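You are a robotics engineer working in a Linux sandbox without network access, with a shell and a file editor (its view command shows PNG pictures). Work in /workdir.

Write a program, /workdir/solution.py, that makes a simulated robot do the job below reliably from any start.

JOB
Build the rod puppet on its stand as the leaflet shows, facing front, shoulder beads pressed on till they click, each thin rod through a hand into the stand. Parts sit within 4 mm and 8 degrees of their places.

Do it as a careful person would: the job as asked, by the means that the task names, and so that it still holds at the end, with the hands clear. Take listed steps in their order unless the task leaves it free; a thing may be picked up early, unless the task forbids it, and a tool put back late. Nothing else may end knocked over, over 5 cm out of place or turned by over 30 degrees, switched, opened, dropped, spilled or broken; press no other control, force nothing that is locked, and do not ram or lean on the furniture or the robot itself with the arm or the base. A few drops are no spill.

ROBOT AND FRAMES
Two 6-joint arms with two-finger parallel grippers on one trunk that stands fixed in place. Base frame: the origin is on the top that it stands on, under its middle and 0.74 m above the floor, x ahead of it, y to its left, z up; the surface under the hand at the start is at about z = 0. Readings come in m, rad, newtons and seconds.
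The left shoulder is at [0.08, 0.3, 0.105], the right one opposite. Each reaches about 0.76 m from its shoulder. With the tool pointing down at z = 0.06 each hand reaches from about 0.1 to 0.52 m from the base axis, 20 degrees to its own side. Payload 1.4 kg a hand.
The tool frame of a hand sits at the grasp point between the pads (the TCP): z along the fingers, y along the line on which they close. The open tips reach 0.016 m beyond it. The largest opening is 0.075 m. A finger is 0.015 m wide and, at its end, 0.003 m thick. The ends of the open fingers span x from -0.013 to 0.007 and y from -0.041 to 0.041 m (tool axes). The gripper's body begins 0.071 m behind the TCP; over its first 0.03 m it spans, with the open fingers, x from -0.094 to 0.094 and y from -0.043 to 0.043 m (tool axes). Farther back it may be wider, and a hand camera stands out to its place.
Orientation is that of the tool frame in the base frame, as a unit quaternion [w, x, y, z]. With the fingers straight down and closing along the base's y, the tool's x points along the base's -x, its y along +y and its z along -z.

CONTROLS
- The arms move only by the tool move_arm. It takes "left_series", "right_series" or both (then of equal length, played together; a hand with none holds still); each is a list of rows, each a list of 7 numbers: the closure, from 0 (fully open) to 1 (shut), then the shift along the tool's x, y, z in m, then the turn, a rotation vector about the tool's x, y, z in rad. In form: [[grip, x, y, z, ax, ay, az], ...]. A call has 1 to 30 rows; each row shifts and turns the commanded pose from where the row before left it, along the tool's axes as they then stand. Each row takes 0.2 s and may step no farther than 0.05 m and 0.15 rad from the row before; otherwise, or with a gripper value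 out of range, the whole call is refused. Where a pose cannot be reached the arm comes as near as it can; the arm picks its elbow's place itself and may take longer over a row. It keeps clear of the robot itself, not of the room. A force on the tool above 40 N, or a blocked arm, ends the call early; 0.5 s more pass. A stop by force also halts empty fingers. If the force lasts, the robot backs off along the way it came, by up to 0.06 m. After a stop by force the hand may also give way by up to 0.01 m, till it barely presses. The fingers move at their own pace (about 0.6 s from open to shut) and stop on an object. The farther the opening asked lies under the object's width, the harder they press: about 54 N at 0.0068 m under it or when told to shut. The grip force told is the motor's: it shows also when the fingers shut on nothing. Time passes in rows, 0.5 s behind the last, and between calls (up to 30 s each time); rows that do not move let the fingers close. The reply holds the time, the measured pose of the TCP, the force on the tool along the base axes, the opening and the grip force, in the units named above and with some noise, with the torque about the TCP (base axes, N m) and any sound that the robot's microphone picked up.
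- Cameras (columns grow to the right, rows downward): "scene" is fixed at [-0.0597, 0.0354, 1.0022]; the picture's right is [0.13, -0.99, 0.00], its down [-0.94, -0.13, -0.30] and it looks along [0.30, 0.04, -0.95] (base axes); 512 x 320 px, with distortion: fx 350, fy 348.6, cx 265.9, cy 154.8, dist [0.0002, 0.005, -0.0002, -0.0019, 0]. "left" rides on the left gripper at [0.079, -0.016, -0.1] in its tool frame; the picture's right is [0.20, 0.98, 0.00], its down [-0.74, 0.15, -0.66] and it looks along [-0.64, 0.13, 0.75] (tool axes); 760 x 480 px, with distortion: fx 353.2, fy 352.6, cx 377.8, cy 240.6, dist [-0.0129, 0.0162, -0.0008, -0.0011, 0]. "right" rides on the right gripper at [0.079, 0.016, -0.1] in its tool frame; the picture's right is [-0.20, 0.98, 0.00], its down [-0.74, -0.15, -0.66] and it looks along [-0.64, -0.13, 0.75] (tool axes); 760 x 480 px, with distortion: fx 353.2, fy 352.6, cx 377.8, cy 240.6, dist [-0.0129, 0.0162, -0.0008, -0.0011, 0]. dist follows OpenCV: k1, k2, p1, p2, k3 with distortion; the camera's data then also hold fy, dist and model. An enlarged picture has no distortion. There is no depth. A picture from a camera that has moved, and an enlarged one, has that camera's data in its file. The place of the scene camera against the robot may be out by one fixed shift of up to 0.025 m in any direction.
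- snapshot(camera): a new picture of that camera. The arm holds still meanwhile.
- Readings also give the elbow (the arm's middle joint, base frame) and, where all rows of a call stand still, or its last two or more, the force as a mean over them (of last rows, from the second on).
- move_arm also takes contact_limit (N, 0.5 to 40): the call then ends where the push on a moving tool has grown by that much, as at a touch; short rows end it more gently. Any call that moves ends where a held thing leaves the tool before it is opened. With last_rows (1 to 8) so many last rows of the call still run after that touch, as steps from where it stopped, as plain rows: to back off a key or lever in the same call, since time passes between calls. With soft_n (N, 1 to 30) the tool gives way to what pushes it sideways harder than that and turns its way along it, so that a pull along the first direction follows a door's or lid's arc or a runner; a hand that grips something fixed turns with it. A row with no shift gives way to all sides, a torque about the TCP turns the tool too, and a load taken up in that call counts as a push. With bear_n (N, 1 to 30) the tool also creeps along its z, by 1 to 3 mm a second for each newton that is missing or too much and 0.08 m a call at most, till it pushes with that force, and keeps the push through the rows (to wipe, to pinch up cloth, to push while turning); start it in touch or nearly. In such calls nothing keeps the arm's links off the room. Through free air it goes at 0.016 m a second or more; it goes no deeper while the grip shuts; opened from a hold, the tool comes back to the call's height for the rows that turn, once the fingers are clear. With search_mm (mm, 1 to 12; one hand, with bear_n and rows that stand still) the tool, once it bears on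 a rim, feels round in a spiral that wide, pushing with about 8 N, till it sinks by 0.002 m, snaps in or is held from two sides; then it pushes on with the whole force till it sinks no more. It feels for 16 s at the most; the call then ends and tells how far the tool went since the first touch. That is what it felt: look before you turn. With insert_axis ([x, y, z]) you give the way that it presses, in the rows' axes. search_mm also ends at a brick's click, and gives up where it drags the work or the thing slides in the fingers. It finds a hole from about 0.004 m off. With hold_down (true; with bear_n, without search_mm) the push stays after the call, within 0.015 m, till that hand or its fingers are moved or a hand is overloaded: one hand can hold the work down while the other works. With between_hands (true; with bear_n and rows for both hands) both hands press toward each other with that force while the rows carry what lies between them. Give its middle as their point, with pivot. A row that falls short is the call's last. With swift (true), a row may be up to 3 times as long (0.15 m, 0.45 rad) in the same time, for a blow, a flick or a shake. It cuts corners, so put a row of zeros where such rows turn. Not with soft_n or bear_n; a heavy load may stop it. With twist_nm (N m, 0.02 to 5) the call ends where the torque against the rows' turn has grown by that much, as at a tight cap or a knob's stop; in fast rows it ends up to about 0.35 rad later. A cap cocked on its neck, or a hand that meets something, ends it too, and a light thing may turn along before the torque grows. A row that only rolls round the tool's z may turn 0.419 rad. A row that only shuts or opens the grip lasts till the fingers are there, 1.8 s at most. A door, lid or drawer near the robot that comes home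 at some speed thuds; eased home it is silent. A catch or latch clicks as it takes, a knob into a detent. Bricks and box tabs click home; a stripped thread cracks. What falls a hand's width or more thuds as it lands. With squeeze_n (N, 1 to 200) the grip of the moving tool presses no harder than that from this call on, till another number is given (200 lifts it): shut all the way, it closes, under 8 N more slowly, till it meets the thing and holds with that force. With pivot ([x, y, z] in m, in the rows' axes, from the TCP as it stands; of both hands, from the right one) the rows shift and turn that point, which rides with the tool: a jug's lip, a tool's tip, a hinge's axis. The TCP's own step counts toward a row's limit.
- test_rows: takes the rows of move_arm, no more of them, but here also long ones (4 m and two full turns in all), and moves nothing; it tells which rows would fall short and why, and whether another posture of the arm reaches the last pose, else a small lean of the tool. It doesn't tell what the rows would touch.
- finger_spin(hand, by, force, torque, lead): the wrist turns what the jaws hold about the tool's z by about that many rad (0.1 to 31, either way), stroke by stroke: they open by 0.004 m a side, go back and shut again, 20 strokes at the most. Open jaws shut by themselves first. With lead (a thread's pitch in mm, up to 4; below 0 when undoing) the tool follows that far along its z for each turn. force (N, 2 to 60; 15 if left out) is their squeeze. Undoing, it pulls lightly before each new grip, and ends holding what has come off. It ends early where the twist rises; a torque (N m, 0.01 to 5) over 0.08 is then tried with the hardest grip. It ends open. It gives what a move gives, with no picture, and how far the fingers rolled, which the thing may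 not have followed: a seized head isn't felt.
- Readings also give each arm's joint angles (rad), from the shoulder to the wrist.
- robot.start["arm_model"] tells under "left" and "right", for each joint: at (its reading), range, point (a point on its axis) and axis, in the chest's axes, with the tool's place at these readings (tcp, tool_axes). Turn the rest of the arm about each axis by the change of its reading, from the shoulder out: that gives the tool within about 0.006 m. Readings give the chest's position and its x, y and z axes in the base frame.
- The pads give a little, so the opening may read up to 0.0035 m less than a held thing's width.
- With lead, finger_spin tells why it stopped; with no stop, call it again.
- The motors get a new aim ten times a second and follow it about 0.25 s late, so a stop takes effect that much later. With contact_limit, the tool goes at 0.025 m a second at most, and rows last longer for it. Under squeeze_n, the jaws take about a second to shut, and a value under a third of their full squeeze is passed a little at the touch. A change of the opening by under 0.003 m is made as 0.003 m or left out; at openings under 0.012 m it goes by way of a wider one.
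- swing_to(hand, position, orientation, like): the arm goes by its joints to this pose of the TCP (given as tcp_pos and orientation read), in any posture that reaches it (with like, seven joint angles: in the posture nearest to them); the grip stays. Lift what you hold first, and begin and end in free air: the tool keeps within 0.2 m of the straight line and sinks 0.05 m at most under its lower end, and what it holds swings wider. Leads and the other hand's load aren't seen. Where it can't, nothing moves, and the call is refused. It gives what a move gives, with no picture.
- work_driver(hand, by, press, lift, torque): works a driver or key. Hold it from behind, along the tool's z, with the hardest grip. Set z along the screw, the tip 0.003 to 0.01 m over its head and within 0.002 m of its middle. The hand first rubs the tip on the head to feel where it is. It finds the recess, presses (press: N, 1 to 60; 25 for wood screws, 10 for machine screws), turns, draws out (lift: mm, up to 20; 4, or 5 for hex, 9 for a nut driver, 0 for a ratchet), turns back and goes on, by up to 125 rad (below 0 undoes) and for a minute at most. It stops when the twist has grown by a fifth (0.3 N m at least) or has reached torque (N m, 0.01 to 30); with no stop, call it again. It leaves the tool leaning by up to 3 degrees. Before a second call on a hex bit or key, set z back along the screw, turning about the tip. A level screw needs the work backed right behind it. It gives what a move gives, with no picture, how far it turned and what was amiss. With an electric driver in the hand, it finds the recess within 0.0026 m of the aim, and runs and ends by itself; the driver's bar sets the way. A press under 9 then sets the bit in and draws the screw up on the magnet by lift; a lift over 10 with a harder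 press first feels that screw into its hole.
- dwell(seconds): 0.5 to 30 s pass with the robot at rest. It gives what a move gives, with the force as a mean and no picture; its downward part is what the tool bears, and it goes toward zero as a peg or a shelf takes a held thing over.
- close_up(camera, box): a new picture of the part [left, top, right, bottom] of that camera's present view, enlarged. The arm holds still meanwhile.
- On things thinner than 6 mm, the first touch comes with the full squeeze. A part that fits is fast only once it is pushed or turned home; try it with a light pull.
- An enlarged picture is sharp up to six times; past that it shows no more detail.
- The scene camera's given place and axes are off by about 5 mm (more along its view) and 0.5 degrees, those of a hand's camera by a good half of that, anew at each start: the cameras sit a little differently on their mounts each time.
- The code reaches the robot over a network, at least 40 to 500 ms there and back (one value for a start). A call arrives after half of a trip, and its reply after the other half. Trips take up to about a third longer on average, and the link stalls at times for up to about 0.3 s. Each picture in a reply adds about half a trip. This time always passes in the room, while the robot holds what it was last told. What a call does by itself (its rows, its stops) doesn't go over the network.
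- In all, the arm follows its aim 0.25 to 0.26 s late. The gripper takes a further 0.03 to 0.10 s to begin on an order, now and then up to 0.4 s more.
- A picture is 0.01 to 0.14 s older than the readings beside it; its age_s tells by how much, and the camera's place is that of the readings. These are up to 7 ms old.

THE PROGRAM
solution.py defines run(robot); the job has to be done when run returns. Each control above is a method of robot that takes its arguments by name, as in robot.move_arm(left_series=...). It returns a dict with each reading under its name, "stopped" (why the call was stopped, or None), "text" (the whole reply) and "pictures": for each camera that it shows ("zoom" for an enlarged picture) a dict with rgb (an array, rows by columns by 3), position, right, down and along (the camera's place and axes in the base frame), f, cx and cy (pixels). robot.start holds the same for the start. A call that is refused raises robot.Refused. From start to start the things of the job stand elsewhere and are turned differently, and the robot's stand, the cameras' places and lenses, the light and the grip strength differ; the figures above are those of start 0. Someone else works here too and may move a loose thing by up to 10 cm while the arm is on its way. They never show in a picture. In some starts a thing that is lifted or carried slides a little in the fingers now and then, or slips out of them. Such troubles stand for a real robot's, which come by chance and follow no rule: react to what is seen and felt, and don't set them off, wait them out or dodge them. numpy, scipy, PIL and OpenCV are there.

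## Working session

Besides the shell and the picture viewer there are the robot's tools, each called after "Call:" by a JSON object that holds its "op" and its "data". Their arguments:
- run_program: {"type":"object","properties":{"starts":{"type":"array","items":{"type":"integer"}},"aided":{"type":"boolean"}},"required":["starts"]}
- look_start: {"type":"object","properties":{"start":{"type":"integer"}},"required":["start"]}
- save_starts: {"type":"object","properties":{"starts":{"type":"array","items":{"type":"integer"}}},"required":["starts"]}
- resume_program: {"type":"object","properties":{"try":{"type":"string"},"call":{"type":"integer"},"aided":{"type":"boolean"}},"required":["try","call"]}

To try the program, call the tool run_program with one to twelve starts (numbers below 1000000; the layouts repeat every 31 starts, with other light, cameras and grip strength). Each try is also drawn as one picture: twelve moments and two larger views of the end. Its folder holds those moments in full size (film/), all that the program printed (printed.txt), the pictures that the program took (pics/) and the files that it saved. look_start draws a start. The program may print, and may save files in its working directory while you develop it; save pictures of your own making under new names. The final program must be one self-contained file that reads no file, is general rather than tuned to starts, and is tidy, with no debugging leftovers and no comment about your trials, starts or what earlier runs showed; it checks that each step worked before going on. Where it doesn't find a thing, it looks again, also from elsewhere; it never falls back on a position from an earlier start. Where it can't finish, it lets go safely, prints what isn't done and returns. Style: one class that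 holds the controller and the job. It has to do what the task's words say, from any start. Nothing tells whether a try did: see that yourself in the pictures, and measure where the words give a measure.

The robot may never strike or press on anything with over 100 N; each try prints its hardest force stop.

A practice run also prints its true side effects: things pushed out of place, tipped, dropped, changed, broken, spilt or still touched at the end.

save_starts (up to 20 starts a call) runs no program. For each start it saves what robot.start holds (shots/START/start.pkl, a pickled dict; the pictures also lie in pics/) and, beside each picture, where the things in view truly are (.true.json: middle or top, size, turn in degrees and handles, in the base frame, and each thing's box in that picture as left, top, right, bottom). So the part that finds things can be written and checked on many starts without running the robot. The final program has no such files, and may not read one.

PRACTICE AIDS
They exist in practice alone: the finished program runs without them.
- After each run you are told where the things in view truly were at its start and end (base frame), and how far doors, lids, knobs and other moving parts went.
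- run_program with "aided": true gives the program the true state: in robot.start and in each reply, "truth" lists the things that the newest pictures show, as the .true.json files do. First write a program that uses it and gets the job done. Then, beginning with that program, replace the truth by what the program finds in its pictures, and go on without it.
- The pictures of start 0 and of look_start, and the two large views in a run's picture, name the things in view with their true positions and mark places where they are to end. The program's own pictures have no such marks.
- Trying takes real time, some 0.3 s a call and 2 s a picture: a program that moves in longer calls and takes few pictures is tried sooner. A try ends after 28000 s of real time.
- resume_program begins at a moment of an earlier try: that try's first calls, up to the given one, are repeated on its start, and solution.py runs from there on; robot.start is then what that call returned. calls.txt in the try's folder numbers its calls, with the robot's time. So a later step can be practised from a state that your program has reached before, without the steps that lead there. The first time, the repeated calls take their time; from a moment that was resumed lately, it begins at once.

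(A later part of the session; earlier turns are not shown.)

Call:
{"op": "run_program", "data": {"starts": [0,1,2,3,4,5,6,7,8,9,10,11], "aided": true}}

```text
start 0: the program ran to its end; ended at 1496 s after 876 calls; force stops 0; side effects: none; picture: runs/028_start0/film.png
truly, at the start (base frame, m): thick main rod middle [0.392, -0.166, 0.101], turned -99.0 degrees; batik puppet skirt middle [0.185, 0.06, 0.039], turned -83.0 degrees; red sash ring middle [0.247, 0.126, 0.007], turned 142.0 degrees; green puppet torso middle [0.341, 0.271, 0.027], turned -53.0 degrees; blue collar middle [0.241, 0.307, 0.006], turned -45.0 degrees; white-faced puppet head middle [0.334, 0.16, 0.036], turned 126.0 degrees; gold puppet crown middle [0.393, 0.372, 0.021], turned 37.0 degrees; red-cuffed puppet arm middle [0.117, -0.109, 0.054], turned -64.0 degrees; thin hand rod middle [0.379, -0.243, 0.07], turned -99.0 degrees; blue-cuffed puppet arm middle [0.157, -0.192, 0.054], turned -64.0 degrees; thin hand rod middle [0.368, -0.312, 0.07], turned -99.0 degrees; red shoulder bead middle [0.26, -0.335, 0.008], turned -99.0 degrees; red shoulder bead middle [0.298, -0.358, 0.008], turned 131.0 degrees; rod holder middle [0.375, -0.239, 0.013], turned -99.0 degrees; red paint tin middle [0.604, -0.388, 0.025], turned -99.0 degrees; white paint tin middle [0.568, -0.449, 0.025], turned -59.0 degrees
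truly, at the end (base frame, m): thick main rod middle [0.346, 0.019, 0.101], turned -73.0 degrees; batik puppet skirt middle [0.346, 0.019, 0.065], turned 49.0 degrees; red sash ring middle [0.346, 0.019, 0.111], turned -169.0 degrees; green puppet torso middle [0.347, 0.019, 0.145], turned -99.0 degrees; blue collar middle [-0.044, 0.042, 0.018], turned -142.0 degrees; white-faced puppet head middle [0.334, 0.16, 0.036], turned 126.0 degrees; gold puppet crown middle [0.393, 0.372, 0.021], turned 37.0 degrees; red-cuffed puppet arm middle [0.331, 0.058, 0.133], turned -98.0 degrees; thin hand rod middle [0.38, -0.243, 0.07], turned -99.0 degrees; blue-cuffed puppet arm middle [0.32, -0.014, 0.133], turned -94.0 degrees; thin hand rod middle [0.368, -0.312, 0.07], turned -99.0 degrees; red shoulder bead middle [0.351, 0.048, 0.171], turned -82.0 degrees; red shoulder bead middle [0.342, -0.009, 0.171], turned -122.0 degrees; rod holder middle [0.375, -0.239, 0.013], turned -99.0 degrees; arm holder middle [0.146, -0.145, 0.042], turned -64.0 degrees
['second bead'] Missing('the collar cannot be taken where it seems to be')

start 1: the program ran to its end; ended at 2217 s after 1031 calls; force stops 0; side effects: none; picture: runs/028_start1/film.png
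truly, at the start (base frame, m): thick main rod middle [0.383, -0.416, 0.101], turned -91.0 degrees; batik puppet skirt middle [0.485, -0.005, 0.039], turned 92.0 degrees; red sash ring middle [0.212, -0.173, 0.007], turned -98.0 degrees; green puppet torso middle [0.335, 0.24, 0.027], turned 10.0 degrees; blue collar middle [0.332, -0.042, 0.006], turned -80.0 degrees; white-faced puppet head middle [0.51, 0.157, 0.036], turned -52.0 degrees; gold puppet crown middle [0.419, -0.053, 0.021], turned -26.0 degrees; red-cuffed puppet arm middle [0.203, -0.394, 0.054], turned -137.0 degrees; thin hand rod middle [0.391, -0.489, 0.07], turned -90.0 degrees; blue-cuffed puppet arm middle [0.136, -0.457, 0.054], turned -137.0 degrees; thin hand rod middle [0.391, -0.559, 0.07], turned -90.0 degrees; red shoulder bead middle [0.226, -0.464, 0.008], turned -73.0 degrees; red shoulder bead middle [0.173, -0.576, 0.008], turned -114.0 degrees; arm holder middle [0.176, -0.432, 0.042], turned -137.0 degrees; rod holder middle [0.386, -0.487, 0.013], turned -90.0 degrees; folded yellow t-shirt middle [0.374, 0.649, 0.031], turned -98.0 degrees
truly, at the end (base frame, m): batik puppet skirt middle [0.346, -0.193, 0.065], turned 32.0 degrees; red sash ring middle [0.347, -0.192, 0.111], turned -58.0 degrees; green puppet torso middle [0.346, -0.192, 0.144], turned -102.0 degrees; blue collar middle [0.347, -0.193, 0.174], turned -92.0 degrees; white-faced puppet head middle [0.35, -0.193, 0.216], turned -100.0 degrees; gold puppet crown middle [0.347, -0.192, 0.261], turned 172.0 degrees; red-cuffed puppet arm middle [0.332, -0.154, 0.133], turned -100.0 degrees; thin hand rod middle [0.309, -0.147, 0.07], turned -60.0 degrees; blue-cuffed puppet arm middle [0.318, -0.225, 0.133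], turned -97.0 degrees; thin hand rod middle [0.295, -0.225, 0.07], turned -19.0 degrees; red shoulder bead middle [0.352, -0.164, 0.171], turned -57.0 degrees; red shoulder bead middle [0.34, -0.221, 0.171], turned -16.0 degrees; arm holder middle [0.176, -0.434, 0.042], turned -137.0 degrees; rod holder middle [0.386, -0.487, 0.013], turned -90.0 degrees; folded yellow t-shirt middle [0.374, 0.649, 0.031], turned -98.0 degrees; folded yellow t-shirt middle [0.382, 0.649, 0.01], turned -101.0 degrees
done

start 2: the program ran to its end; ended at 1919 s after 791 calls; force stops 0; side effects: none; picture: runs/028_start2/film.png
truly, at the start (base frame, m): thick main rod middle [0.349, -0.426, 0.101], turned -93.0 degrees; batik puppet skirt middle [0.462, -0.041, 0.039], turned 58.0 degrees; red sash ring middle [0.108, -0.129, 0.007], turned 180.0 degrees; green puppet torso middle [0.379, 0.084, 0.027], turned 42.0 degrees; white-faced puppet head middle [0.246, 0.227, 0.036], turned -52.0 degrees; gold puppet crown middle [0.339, 0.177, 0.021], turned -7.0 degrees; red-cuffed puppet arm middle [0.15, -0.35, 0.054], turned -105.0 degrees; thin hand rod middle [0.345, -0.504, 0.07], turned -93.0 degrees; blue-cuffed puppet arm middle [0.126, -0.438, 0.054], turned -106.0 degrees; red shoulder bead middle [0.121, -0.592, 0.008], turned -29.0 degrees; red shoulder bead middle [0.237, -0.584, 0.008], turned -133.0 degrees; arm holder middle [0.147, -0.397, 0.042], turned -106.0 degrees; rod holder middle [0.34, -0.501, 0.013], turned -93.0 degrees; folded yellow t-shirt middle [0.374, 0.649, 0.031], turned -98.0 degrees; folded yellow t-shirt middle [0.382, 0.649, 0.01], turned -101.0 degrees
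truly, at the end (base frame, m): batik puppet skirt middle [0.346, -0.193, 0.065], turned 71.0 degrees; green puppet torso middle [0.346, -0.192, 0.145], turned -97.0 degrees; blue collar middle [0.346, -0.192, 0.174], turned 177.0 degrees; white-faced puppet head middle [0.136, 0.291, 0.02], turned 64.0 degrees; gold puppet crown middle [0.339, 0.177, 0.021], turned -7.0 degrees; red-cuffed puppet arm middle [0.33, -0.152, 0.133], turned -102.0 degrees; thin hand rod middle [0.345, -0.504, 0.07], turned -93.0 degrees; thin hand rod middle [0.342, -0.573, 0.07], turned -93.0 degrees; arm holder middle [0.148, -0.401, 0.042], turned -106.0 degrees; rod holder middle [0.34, -0.501, 0.013], turned -93.0 degrees; folded yellow t-shirt middle [0.374, 0.649, 0.031], turned -98.0 degrees; folded yellow t-shirt middle [0.382, 0.649, 0.01], turned -101.0 degrees
['collar'] Missing('the head cannot be taken where it seems to be')

start 3: the program ran to its end; ended at 1908 s after 1009 calls; force stops 0; side effects: none; picture: runs/028_start3/film.png
truly, at the start (base frame, m): thick main rod middle [0.427, -0.06, 0.101], turned -99.0 degrees; batik puppet skirt middle [0.442, 0.297, 0.039], turned 144.0 degrees; red sash ring middle [0.259, 0.256, 0.007], turned 62.0 degrees; green puppet torso middle [0.466, 0.526, 0.027], turned -64.0 degrees; blue collar middle [0.236, 0.172, 0.006], turned 169.0 degrees; white-faced puppet head middle [0.35, 0.237, 0.036], turned 156.0 degrees; gold puppet crown middle [0.277, 0.494, 0.021], turned -99.0 degrees; red-cuffed puppet arm middle [0.248, -0.023, 0.054], turned -89.0 degrees; thin hand rod middle [0.415, -0.137, 0.07], turned -99.0 degrees; blue-cuffed puppet arm middle [0.249, -0.115, 0.054], turned -90.0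 degrees; thin hand rod middle [0.404, -0.206, 0.07], turned -99.0 degrees; rod holder middle [0.41, -0.133, 0.013], turned -99.0 degrees; white paint tin middle [0.604, -0.343, 0.025], turned -59.0 degrees; red paint tin middle [0.639, -0.282, 0.025], turned -99.0 degrees; arm holder middle [0.258, -0.069, 0.042], turned -90.0 degrees; puppet leaflet middle [0.656, 0.08, 0.133], turned -99.0 degrees
truly, at the end (base frame, m): thick main rod middle [0.381, 0.125, 0.101], turned -87.0 degrees; batik puppet skirt middle [0.381, 0.125, 0.065], turned 126.0 degrees; red sash ring middle [0.382, 0.125, 0.111], turned -4.0 degrees; green puppet torso middle [0.382, 0.125, 0.145], turned -98.0 degrees; blue collar middle [0.382, 0.124, 0.174], turned 61.0 degrees; white-faced puppet head middle [0.35, 0.237, 0.036], turned 156.0 degrees; gold puppet crown middle [0.277, 0.494, 0.021], turned -99.0 degrees; red-cuffed puppet arm middle [0.366, 0.165, 0.133], turned -103.0 degrees; thin hand rod middle [0.415, -0.137, 0.07], turned -99.0 degrees; blue-cuffed puppet arm middle [0.356, 0.09, 0.133], turned -93.0 degrees; thin hand rod middle [0.404, -0.206, 0.07], turned -99.0 degrees; red shoulder bead middle [0.386, 0.154, 0.171], turned 117.0 degrees; red shoulder bead middle [0.377, 0.096, 0.171], turned 70.0 degrees; arm holder middle [0.258, -0.068, 0.042], turned -89.0 degrees; rod holder middle [0.41, -0.133, 0.013], turned -99.0 degrees
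['collar'] Setback('the left arm was stopped')

start 4: the program ran to its end; ended at 1763 s after 1023 calls; force stops 0; side effects: none; picture: runs/028_start4/film.png
truly, at the start (base frame, m): thick main rod middle [0.381, -0.271, 0.101], turned -90.0 degrees; red sash ring middle [0.122, 0.047, 0.007], turned 10.0 degrees; green puppet torso middle [0.257, 0.388, 0.027], turned -61.0 degrees; blue collar middle [0.172, -0.04, 0.006], turned -71.0 degrees; white-faced puppet head middle [0.226, 0.03, 0.036], turned -48.0 degrees; gold puppet crown middle [0.493, 0.196, 0.021], turned -71.0 degrees; red-cuffed puppet arm middle [0.222, -0.274, 0.054], turned -86.0 degrees; thin hand rod middle [0.382, -0.349, 0.07], turned -90.0 degrees; blue-cuffed puppet arm middle [0.229, -0.366, 0.054], turned -86.0 degrees; thin hand rod middle [0.383, -0.419, 0.07], turned -90.0 degrees; rod holder middle [0.377, -0.346, 0.013], turned -90.0 degrees; arm holder middle [0.235, -0.32, 0.042], turned -86.0 degrees; red paint tin middle [0.604, -0.459, 0.025], turned -99.0 degrees; puppet leaflet middle [0.621, -0.097, 0.133], turned -99.0 degrees; white paint tin middle [0.568, -0.52, 0.025], turned -59.0 degrees
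truly, at the end (base frame, m): batik puppet skirt middle [0.346, -0.052, 0.065], turned -7.0 degrees; red sash ring middle [0.346, -0.052, 0.111], turned -60.0 degrees; green puppet torso middle [0.345, -0.052, 0.144], turned -100.0 degrees; blue collar middle [0.345, -0.052, 0.174], turned -59.0 degrees; white-faced puppet head middle [0.348, -0.052, 0.216], turned -99.0 degrees; gold puppet crown middle [0.345, -0.051, 0.261], turned -106.0 degrees; red-cuffed puppet arm middle [0.33, -0.012, 0.133], turned -102.0 degrees; thin hand rod middle [0.308, -0.005, 0.07], turned -70.0 degrees; blue-cuffed puppet arm middle [0.318, -0.084, 0.132], turned -97.0 degrees; arm holder middle [0.235, -0.32, 0.042], turned -86.0 degrees; rod holder middle [0.377, -0.346, 0.013], turned -89.0 degrees
done

start 5: the program ran to its end; ended at 1928 s after 1070 calls; force stops 0; side effects: none; picture: runs/028_start5/film.png
truly, at the start (base frame, m): thick main rod middle [0.499, -0.148, 0.101], turned -65.0 degrees; batik puppet skirt middle [0.22, 0.08, 0.039], turned -76.0 degrees; red sash ring middle [0.211, -0.088, 0.007], turned -105.0 degrees; green puppet torso middle [0.311, 0.204, 0.027], turned 80.0 degrees; blue collar middle [0.253, -0.202, 0.006], turned -145.0 degrees; white-faced puppet head middle [0.177, 0.179, 0.036], turned -15.0 degrees; gold puppet crown middle [0.038, 0.138, 0.021], turned 169.0 degrees; red-cuffed puppet arm middle [0.412, -0.267, 0.054], turned -83.0 degrees; thin hand rod middle [0.533, -0.218, 0.07], turned -65.0 degrees; blue-cuffed puppet arm middle [0.423, -0.358, 0.054], turned -84.0 degrees; thin hand rod middle [0.563, -0.282, 0.07], turned -65.0 degrees; red shoulder bead middle [0.477, -0.469, 0.008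], turned -62.0 degrees; arm holder middle [0.426, -0.311, 0.042], turned -83.0 degrees; rod holder middle [0.527, -0.218, 0.013], turned -65.0 degrees; puppet leaflet middle [0.558, 0.12, 0.133], turned -54.0 degrees; white paint tin middle [0.82, -0.216, 0.025], turned -14.0 degrees
truly, at the end (base frame, m): batik puppet skirt middle [0.331, -0.041, 0.065], turned 26.0 degrees; red sash ring middle [0.331, -0.041, 0.111], turned -54.0 degrees; green puppet torso middle [0.331, -0.04, 0.144], turned -54.0 degrees; blue collar middle [0.331, -0.04, 0.174], turned 15.0 degrees; white-faced puppet head middle [0.333, -0.038, 0.216], turned -54.0 degrees; gold puppet crown middle [0.331, -0.039, 0.261], turned -46.0 degrees; red-cuffed puppet arm middle [0.293, -0.024, 0.133], turned -56.0 degrees; thin hand rod middle [0.272, -0.034, 0.07], turned -55.0 degrees; blue-cuffed puppet arm middle [0.335, -0.082, 0.133], turned -54.0 degrees; thin hand rod middle [0.318, -0.099, 0.07], turned -24.0 degrees; red shoulder bead middle [0.314, -0.017, 0.171], turned -92.0 degrees; red shoulder bead middle [0.348, -0.064, 0.171], turned 33.0 degrees; arm holder middle [0.427, -0.312, 0.042], turned -84.0 degrees
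done

start 6: the program ran to its end; ended at 1450 s after 811 calls; force stops 0; side effects: puppet bead0 is still touched; picture: runs/028_start6/film.png
truly, at the start (base frame, m): thick main rod middle [0.442, -0.16, 0.101], turned -103.0 degrees; batik puppet skirt middle [0.493, 0.208, 0.039], turned 153.0 degrees; red sash ring middle [0.229, 0.12, 0.007], turned 173.0 degrees; green puppet torso middle [0.551, 0.404, 0.027], turned -101.0 degrees; blue collar middle [0.404, 0.412, 0.006], turned 107.0 degrees; white-faced puppet head middle [0.459, 0.304, 0.036], turned -13.0 degrees; gold puppet crown middle [0.321, 0.276, 0.021], turned 8.0 degrees; red-cuffed puppet arm middle [0.146, -0.097, 0.054], turned -62.0 degrees; thin hand rod middle [0.425, -0.236, 0.07], turned -103.0 degrees; blue-cuffed puppet arm middle [0.188, -0.179, 0.054], turned -63.0 degrees; thin hand rod middle [0.409, -0.298, 0.07], turned -103.0 degrees; rod holder middle [0.42, -0.232, 0.013], turned -103.0 degrees; white paint tin middle [0.604, -0.414, 0.025], turned -59.0 degrees; red paint tin middle [0.639, -0.353, 0.025], turned -99.0 degrees; arm holder middle [0.175, -0.134, 0.042], turned -62.0 degrees; puppet leaflet middle [0.656, 0.009, 0.133], turned -99.0 degrees
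truly, at the end (base frame, m): thick main rod middle [0.4, 0.082, 0.121], turned -60.0 degrees; batik puppet skirt middle [0.399, 0.082, 0.065], turned 109.0 degrees; red sash ring middle [0.399, 0.082, 0.111], turned 123.0 degrees; green puppet torso middle [0.4, 0.082, 0.145], turned -100.0 degrees; blue collar middle [0.404, 0.412, 0.006], turned 107.0 degrees; white-faced puppet head middle [0.459, 0.304, 0.036], turned -13.0 degrees; gold puppet crown middle [0.321, 0.276, 0.021], turned 8.0 degrees; red-cuffed puppet arm middle [0.384, 0.119, 0.133], turned -96.0 degrees; blue-cuffed puppet arm middle [0.373, 0.05, 0.133], turned -97.0 degrees; red shoulder bead middle [0.386, 0.109, 0.192], turned 50.0 degrees; red shoulder bead middle [0.288, -0.197, 0.008], turned -67.0 degrees; puppet leaflet middle [0.656, 0.009, 0.133], turned -99.0 degrees; rod holder middle [0.42, -0.232, 0.013], turned -103.0 degrees; arm holder middle [0.176, -0.134, 0.042], turned -62.0 degrees; red paint tin middle [0.639, -0.353, 0.025], turned -99.0 degrees; white paint tin middle [0.604, -0.414, 0.025], turned -59.0 degrees
['blue arm'] Setback('the torso is not seen')

start 7: the program ran to its end; ended at 1834 s after 985 calls; force stops 0; side effects: none; picture: runs/028_start7/film.png
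truly, at the start (base frame, m): thick main rod middle [0.412, -0.214, 0.101], turned -115.0 degrees; batik puppet skirt middle [0.392, 0.186, 0.039], turned -54.0 degrees; red sash ring middle [0.202, 0.312, 0.007], turned 126.0 degrees; green puppet torso middle [0.485, 0.353, 0.027], turned 44.0 degrees; blue collar middle [0.273, 0.36, 0.006], turned 137.0 degrees; white-faced puppet head middle [0.323, 0.464, 0.036], turned -127.0 degrees; gold puppet crown middle [0.296, 0.227, 0.021], turned -95.0 degrees; red-cuffed puppet arm middle [0.117, -0.146, 0.054], turned -65.0 degrees; thin hand rod middle [0.379, -0.285, 0.07], turned -115.0 degrees; blue-cuffed puppet arm middle [0.156, -0.23, 0.054], turned -65.0 degrees; thin hand rod middle [0.35, -0.348, 0.07], turned -115.0 degrees; rod holder middle [0.376, -0.28, 0.013], turned -115.0 degrees; red paint tin middle [0.604, -0.388, 0.025], turned -99.0 degrees; white paint tin middle [0.568, -0.449, 0.025], turned -59.0 degrees; arm holder middle [0.145, -0.184, 0.042], turned -65.0 degrees; puppet leaflet middle [0.621, -0.026, 0.133], turned -99.0 degrees
truly, at the end (base frame, m): batik puppet skirt middle [0.345, 0.019, 0.065], turned -67.0 degrees; red sash ring middle [0.346, 0.019, 0.111], turned 16.0 degrees; green puppet torso middle [0.346, 0.019, 0.144], turned -99.0 degrees; blue collar middle [0.346, 0.019, 0.174], turned 148.0 degrees; white-faced puppet head middle [0.349, 0.018, 0.216], turned -99.0 degrees; gold puppet crown middle [0.347, 0.018, 0.261], turned -20.0 degrees; red-cuffed puppet arm middle [0.33, 0.058, 0.133], turned -102.0 degrees; thin hand rod middle [0.309, 0.066, 0.07], turned -80.0 degrees; blue-cuffed puppet arm middle [0.319, -0.014, 0.133], turned -97.0 degrees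; thin hand rod middle [0.296, -0.014, 0.07], turned -60.0 degrees; red shoulder bead middle [0.341, -0.01, 0.171], turned -132.0 degrees; red shoulder bead middle [0.35, 0.048, 0.171], turned -153.0 degrees; arm holder middle [0.145, -0.183, 0.042], turned -65.0 degrees; rod holder middle [0.376, -0.28, 0.013], turned -115.0 degrees; white paint tin middle [0.568, -0.449, 0.025], turned -59.0 degrees
done

start 8: the program ran to its end; ended at 3609 s after 895 calls; force stops 0; side effects: none; picture: runs/028_start8/film.png
truly, at the start (base frame, m): thick main rod middle [0.454, -0.16, 0.101], turned -130.0 degrees; batik puppet skirt middle [0.362, 0.204, 0.039], turned 63.0 degrees; red sash ring middle [0.294, 0.29, 0.007], turned -8.0 degrees; green puppet torso middle [0.178, 0.423, 0.027], turned 67.0 degrees; blue collar middle [0.49, 0.289, 0.006], turned 69.0 degrees; white-faced puppet head middle [0.236, 0.19, 0.036], turned -101.0 degrees; gold puppet crown middle [0.529, 0.484, 0.021], turned -121.0 degrees; red-cuffed puppet arm middle [0.16, -0.111, 0.054], turned -75.0 degrees; thin hand rod middle [0.405, -0.22, 0.07], turned -130.0 degrees; blue-cuffed puppet arm middle [0.183, -0.2, 0.054], turned -76.0 degrees; thin hand rod middle [0.36, -0.274, 0.07], turned -130.0 degrees; red shoulder bead middle [0.269, -0.246, 0.008], turned -103.0 degrees; red shoulder bead middle [0.238, -0.372, 0.008], turned -140.0 degrees; rod holder middle [0.402, -0.215, 0.013], turned -130.0 degrees; white paint tin middle [0.604, -0.414, 0.025], turned -59.0 degrees; red paint tin middle [0.639, -0.353, 0.025], turned -99.0 degrees
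truly, at the end (base frame, m): thick main rod middle [0.381, 0.054, 0.101], turned -100.0 degrees; batik puppet skirt middle [0.381, 0.055, 0.065], turned 83.0 degrees; red sash ring middle [0.38, 0.055, 0.111], turned 21.0 degrees; green puppet torso middle [0.381, 0.054, 0.145], turned -100.0 degrees; blue collar middle [0.49, 0.289, 0.006], turned 69.0 degrees; white-faced puppet head middle [0.236, 0.19, 0.036], turned -101.0 degrees; gold puppet crown middle [0.529, 0.484, 0.021], turned -121.0 degrees; red-cuffed puppet arm middle [0.366, 0.093, 0.133], turned -101.0 degrees; thin hand rod middle [0.405, -0.22, 0.07], turned -130.0 degrees; blue-cuffed puppet arm middle [0.303, -0.273, 0.011], turned 160.0 degrees; thin hand rod middle [0.36, -0.274, 0.07], turned -130.0 degrees; red shoulder bead middle [0.268, -0.241, 0.008], turned -104.0 degrees; red shoulder bead middle [0.238, -0.372, 0.008], turned -140.0 degrees; arm holder middle [0.18, -0.154, 0.042], turned -76.0 degrees; puppet leaflet middle [0.656, 0.009, 0.133], turned -99.0 degrees; rod holder middle [0.402, -0.215, 0.013], turned -130.0 degrees
['red arm'] Setback('not found: blue arm')

start 9: the program ran to its end; ended at 3297 s after 1012 calls; force stops 0; side effects: none; picture: runs/028_start9/film.png
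truly, at the start (base frame, m): thick main rod middle [0.511, -0.246, 0.101], turned -57.0 degrees; batik puppet skirt middle [0.252, 0.134, 0.039], turned 11.0 degrees; red sash ring middle [0.001, 0.149, 0.007], turned 91.0 degrees; green puppet torso middle [0.215, -0.205, 0.027], turned -23.0 degrees; blue collar middle [0.129, -0.115, 0.006], turned -30.0 degrees; white-faced puppet head middle [0.115, 0.02, 0.036], turned -112.0 degrees; gold puppet crown middle [0.179, 0.195, 0.021], turned -97.0 degrees; red-cuffed puppet arm middle [0.289, -0.4, 0.054], turned -22.0 degrees; thin hand rod middle [0.553, -0.311, 0.07], turned -57.0 degrees; blue-cuffed puppet arm middle [0.374, -0.435, 0.054], turned -22.0 degrees; thin hand rod middle [0.591, -0.369, 0.07], turned -57.0 degrees; red shoulder bead middle [0.456, -0.524, 0.008], turned 28.0 degrees; red shoulder bead middle [0.472, -0.486, 0.008], turned 41.0 degrees; arm holder middle [0.335, -0.409, 0.042], turned -22.0 degrees; rod holder middle [0.547, -0.311, 0.013], turned -57.0 degrees; puppet leaflet middle [0.558, 0.02, 0.133], turned -54.0 degrees
truly, at the end (base frame, m): thick main rod middle [0.332, -0.142, 0.101], turned -19.0 degrees; batik puppet skirt middle [0.332, -0.142, 0.065], turned -61.0 degrees; red sash ring middle [0.332, -0.142, 0.111], turned -125.0 degrees; green puppet torso middle [0.332, -0.142, 0.145], turned -53.0 degrees; blue collar middle [0.332, -0.142, 0.174], turned -141.0 degrees; white-faced puppet head middle [0.013, -0.132, 0.02], turned -165.0 degrees; gold puppet crown middle [0.179, 0.195, 0.021], turned -97.0 degrees; red-cuffed puppet arm middle [0.294, -0.127, 0.133], turned -54.0 degrees; thin hand rod middle [0.553, -0.311, 0.07], turned -57.0 degrees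; blue-cuffed puppet arm middle [0.336, -0.184, 0.133], turned -54.0 degrees; thin hand rod middle [0.591, -0.369, 0.07], turned -57.0 degrees; red shoulder bead middle [0.315, -0.119, 0.171], turned 32.0 degrees; red shoulder bead middle [0.35, -0.165, 0.171], turned 26.0 degrees; arm holder middle [0.336, -0.409, 0.042], turned -22.0 degrees
['collar'] Missing('the head cannot be taken where it seems to be')

start 10: the program ran to its end; ended at 1774 s after 968 calls; force stops 0; side effects: none; picture: runs/028_start10/film.png
truly, at the start (base frame, m): thick main rod middle [0.383, -0.278, 0.101], turned -100.0 degrees; batik puppet skirt middle [0.3, 0.109, 0.039], turned -116.0 degrees; red sash ring middle [0.202, 0.209, 0.007], turned -11.0 degrees; green puppet torso middle [0.581, 0.351, 0.027], turned 94.0 degrees; blue collar middle [0.443, 0.175, 0.006], turned 165.0 degrees; white-faced puppet head middle [0.192, -0.033, 0.036], turned -131.0 degrees; gold puppet crown middle [0.461, 0.328, 0.021], turned -31.0 degrees; red-cuffed puppet arm middle [0.25, -0.25, 0.054], turned -91.0 degrees; thin hand rod middle [0.37, -0.354, 0.07], turned -100.0 degrees; blue-cuffed puppet arm middle [0.249, -0.342, 0.054], turned -91.0 degrees; thin hand rod middle [0.358, -0.423, 0.07], turned -100.0 degrees; red shoulder bead middle [0.108, -0.483, 0.008], turned 84.0 degrees; rod holder middle [0.365, -0.351, 0.013], turned -100.0 degrees; arm holder middle [0.259, -0.296, 0.042], turned -91.0 degrees; red paint tin middle [0.604, -0.459, 0.025], turned -99.0 degrees; puppet leaflet middle [0.621, -0.097, 0.133], turned -99.0 degrees
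truly, at the end (base frame, m): batik puppet skirt middle [0.345, -0.052, 0.065], turned 14.0 degrees; red sash ring middle [0.345, -0.052, 0.111], turned 30.0 degrees; green puppet torso middle [0.345, -0.052, 0.144], turned -102.0 degrees; blue collar middle [0.346, -0.052, 0.174], turned 137.0 degrees; white-faced puppet head middle [0.348, -0.053, 0.216], turned -98.0 degrees; gold puppet crown middle [0.345, -0.053, 0.261], turned 133.0 degrees; red-cuffed puppet arm middle [0.331, -0.014, 0.133], turned -99.0 degrees; thin hand rod middle [0.309, -0.007, 0.07], turned -90.0 degrees; blue-cuffed puppet arm middle [0.317, -0.084, 0.132], turned -98.0 degrees; thin hand rod middle [0.295, -0.084, 0.07], turned -40.0 degrees; red shoulder bead middle [0.339, -0.08, 0.171], turned -59.0 degrees; red shoulder bead middle [0.351, -0.024, 0.171], turned 145.0 degrees; arm holder middle [0.259, -0.296, 0.042], turned -91.0 degrees; rod holder middle [0.366, -0.351, 0.013], turned -100.0 degrees
done

start 11: the program ran to its end; ended at 2093 s after 1148 calls; force stops 0; side effects: none; picture: runs/028_start11/film.png
truly, at the start (base frame, m): thick main rod middle [0.377, -0.11, 0.101], turned -100.0 degrees; batik puppet skirt middle [0.177, 0.141, 0.039], turned 168.0 degrees; red sash ring middle [0.252, 0.388, 0.007], turned -16.0 degrees; green puppet torso middle [0.543, 0.432, 0.027], turned -168.0 degrees; blue collar middle [0.44, 0.505, 0.006], turned -54.0 degrees; white-faced puppet head middle [0.376, 0.35, 0.036], turned -40.0 degrees; gold puppet crown middle [0.268, 0.545, 0.021], turned 3.0 degrees; red-cuffed puppet arm middle [0.179, -0.094, 0.054], turned -87.0 degrees; thin hand rod middle [0.363, -0.187, 0.07], turned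 -101.0 degrees; blue-cuffed puppet arm middle [0.183, -0.186, 0.054], turned -88.0 degrees; thin hand rod middle [0.35, -0.256, 0.07], turned -101.0 degrees; rod holder middle [0.358, -0.183, 0.013], turned -100.0 degrees; white paint tin middle [0.568, -0.379, 0.025], turned -59.0 degrees; red paint tin middle [0.604, -0.318, 0.025], turned -99.0 degrees; arm holder middle [0.19, -0.139, 0.042], turned -87.0 degrees; puppet leaflet middle [0.621, 0.044, 0.133], turned -99.0 degrees
truly, at the end (base frame, m): batik puppet skirt middle [0.346, 0.089, 0.065], turned 106.0 degrees; red sash ring middle [0.346, 0.089, 0.111], turned -6.0 degrees; green puppet torso middle [0.346, 0.089, 0.144], turned -99.0 degrees; blue collar middle [0.346, 0.089, 0.174], turned -112.0 degrees; white-faced puppet head middle [0.349, 0.089, 0.216], turned -99.0 degrees; gold puppet crown middle [0.346, 0.09, 0.261], turned -9.0 degrees; red-cuffed puppet arm middle [0.33, 0.128, 0.133], turned -101.0 degrees; blue-cuffed puppet arm middle [0.319, 0.057, 0.133], turned -99.0 degrees; thin hand rod middle [0.295, 0.057, 0.07], turned -64.0 degrees; arm holder middle [0.19, -0.14, 0.042], turned -88.0 degrees; rod holder middle [0.358, -0.183, 0.013], turned -101.0 degrees; white paint tin middle [0.568, -0.379, 0.025], turned -59.0 degrees
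done
```

```bash
cd /workdir; ls; ls runs | tail -30; wc -l src/*; cat tmp/exp.py; cat tmp/mock1.txt | tail -30
```

```text
pics
runs
shots
solution.py
src
start0
tmp
tools
026_start51
026_start52
026_start54
026_start57
026_start73
026_start76
027_start62
027_start63
027_start64
027_start66
027_start67
027_start68
027_start69
027_start70
027_start71
027_start85
027_start87
027_start96
028_start0
028_start1
028_start10
028_start11
028_start2
028_start3
028_start4
028_start5
028_start6
028_start7
028_start8
028_start9
   282 src/a_geometry.py
   131 src/b_parts.py
   208 src/c_fitting.py
   112 src/d_table.py
   126 src/e_finding.py
   134 src/f_arm.py
   155 src/g_planning.py
   143 src/h_choosing.py
  1118 src/k_job.py
  2409 total
import os
K=int(os.getcwd().split('start')[1].split('_')[0])
FAULTS={0:{'skirt':'tip','collar':'high','head':'tip','crown':'high'},1:{'sash':'high','torso':'high','head':'high','crown':'tip'},2:{'skirt':'high','torso':'tip','head':'high','crown':'tip'},
3:{'main rod':'lift','second bead':'high','head':'tip','crown':'high'},4:{'skirt':'high','first bead':'lift','head':'high','crown':'high','first thin rod':'lift'},5:{'skirt':'tip','collar':'tip','head':'high','crown':'tip'},
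6:{'sash':'high','torso':'high','first bead':'tip','head':'high','second thin rod':'high'},7:{'skirt':'high','red arm':'lift','head':'tip','crown':'tip'},8:{'torso':'high','blue arm':'high','crown':'high'},
9:{'collar':'high','head':'high','crown':'high','first thin rod':'high'},10:{'skirt':'tip','second bead':'high','head':'tip','crown':'high'},11:{'skirt':'high','torso':'lift','head':'high','crown':'tip','second thin rod':'lift'}}
def inject(F):
    def drop(arm):
        c=arm.closure;log('INJECT drop');b.open_to(arm,min(arm.width+14,75));b.open_to(arm,0)
    _m=PuppetBuilder.mount
    def mount(s,arm,name):
        how=F.pop(name,None)
        if how: log('INJECT',name,how)
        if how=='lift': drop(arm)
        if how=='high':
            for _ in range(500):
                q=arm.joints+s.chance.normal(size=6)*[.05,.1,.3,.2,.15,.15];d=(tool_at(arm,q)-arm.tool)[:3,3]
                if 60<d[2]<160 and length(d[:2])<60 and joint_room(q)>0.05 and arm_clearance(arm,q[None],75,s.obstacles(arm),20)>15:
                    s.travel(arm,q);break
            drop(arm)
        if how=='back': return s.put_back(arm)
        if how in('tip','mid'):
            th=arm.held;done=False
            for spot in s.free_spots('crown'):
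                for yaw in np.radians(np.arange(0,360,30)):
                    fr=shift(35*UP)@spot@upright(0,0,yaw)@pose(rotation(unit(s.chance.normal(size=3)*[1,1,0])*(0.9 if how=='tip' else 0.3)))
                    q=joints_for(arm,fr@invert(arm.grip))
                    if s.free_room([spot[:2,3]])[0]>50 and joint_room(q)>0.1 and arm_clearance(arm,q[None],75,s.obstacles(arm),20)>15:
                        s.travel(arm,q);done=True;break
                if done: break
            drop(arm)
        if how=='over':
            _e=s.engage
            def eng(*a):
                del s.engage;drop(arm);s.check_grip(arm)
            s.engage=eng
        return _m(s,arm,name)
    PuppetBuilder.mount=mount
try:
    b.look_around()
    if K in FAULTS: inject(FAULTS[K])
    b.build();b.clear_hands();b.robot.snapshot(camera='scene');print('done');log('END',report(b,True))
except Exception as e:
    log('ERROR',[(f.name,f.lineno) for f in traceback.extract_tb(e.__traceback__)],repr(e));print(b.built[-1:],repr(e))
pickle.dump(S.plays,open('plays.pkl','wb'));pickle.dump(S.truths,open('truths.pkl','wb'))
20 10 54s ok 
21 9 64s ok 
22 19 39s ok 
23 14 49s ok 
24 21 56s ok 
25 24 38s ok 
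26 9 104s FAIL no arm can take the sash sash [no arm can take sash] [no arm can take sash] [no arm can take sash] [no arm can take sash] [no arm can take sash] [no arm can take sash] [no arm can take sash] [no arm can take sash] [no arm can take sash] [no arm can take sash] [no arm can take sash]
27 6 45s ok 
28 9 82s ok 
29 17 157s ok 
30 21 133s ok 
31 21 87s ok 
32 24 77s ok 
33 13 112s ok 
34 4 68s ok 
35 23 614s FAIL the right arm finds no clear way skirt r-54:13 [right arm finds no cle] r-54:19 [right arm finds no cle] r-54:25 [right arm finds no cle] r-54:31 [right arm finds no cle] r-54:37 [right arm finds no cle] r-54:43 [right arm finds no cle] r-54:49 [right arm finds no cle] r-54:54M [right arm finds no cle] r-54:60M [right arm finds no cle] r-54:66 [right arm finds no cle] r-54:72M [right arm finds no cle] r-54:77
36 2 123s ok 
37 18 81s ok 
38 12 147s ok 
39 10 258s ok 
40 0 619s FAIL no arm can take the first bead firstbead [no arm can take first ] [no arm can take first ] [no arm can take first ] [no arm can take first ] [no arm can take first ] [no arm can take first ] [no arm can take first ] [no arm can take first ] [no arm can take first ] [no arm can take first ] [no arm can take first ]
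41 16 156s ok collar [no arm can take collar] [no arm can take collar] r-48:7
42 23 158s ok 
43 14 164s ok 
44 23 175s ok 
45 21 111s ok 
46 9 107s ok 
47 9 113s ok 
48 7 55s ok 
49 24 37s ok 
```

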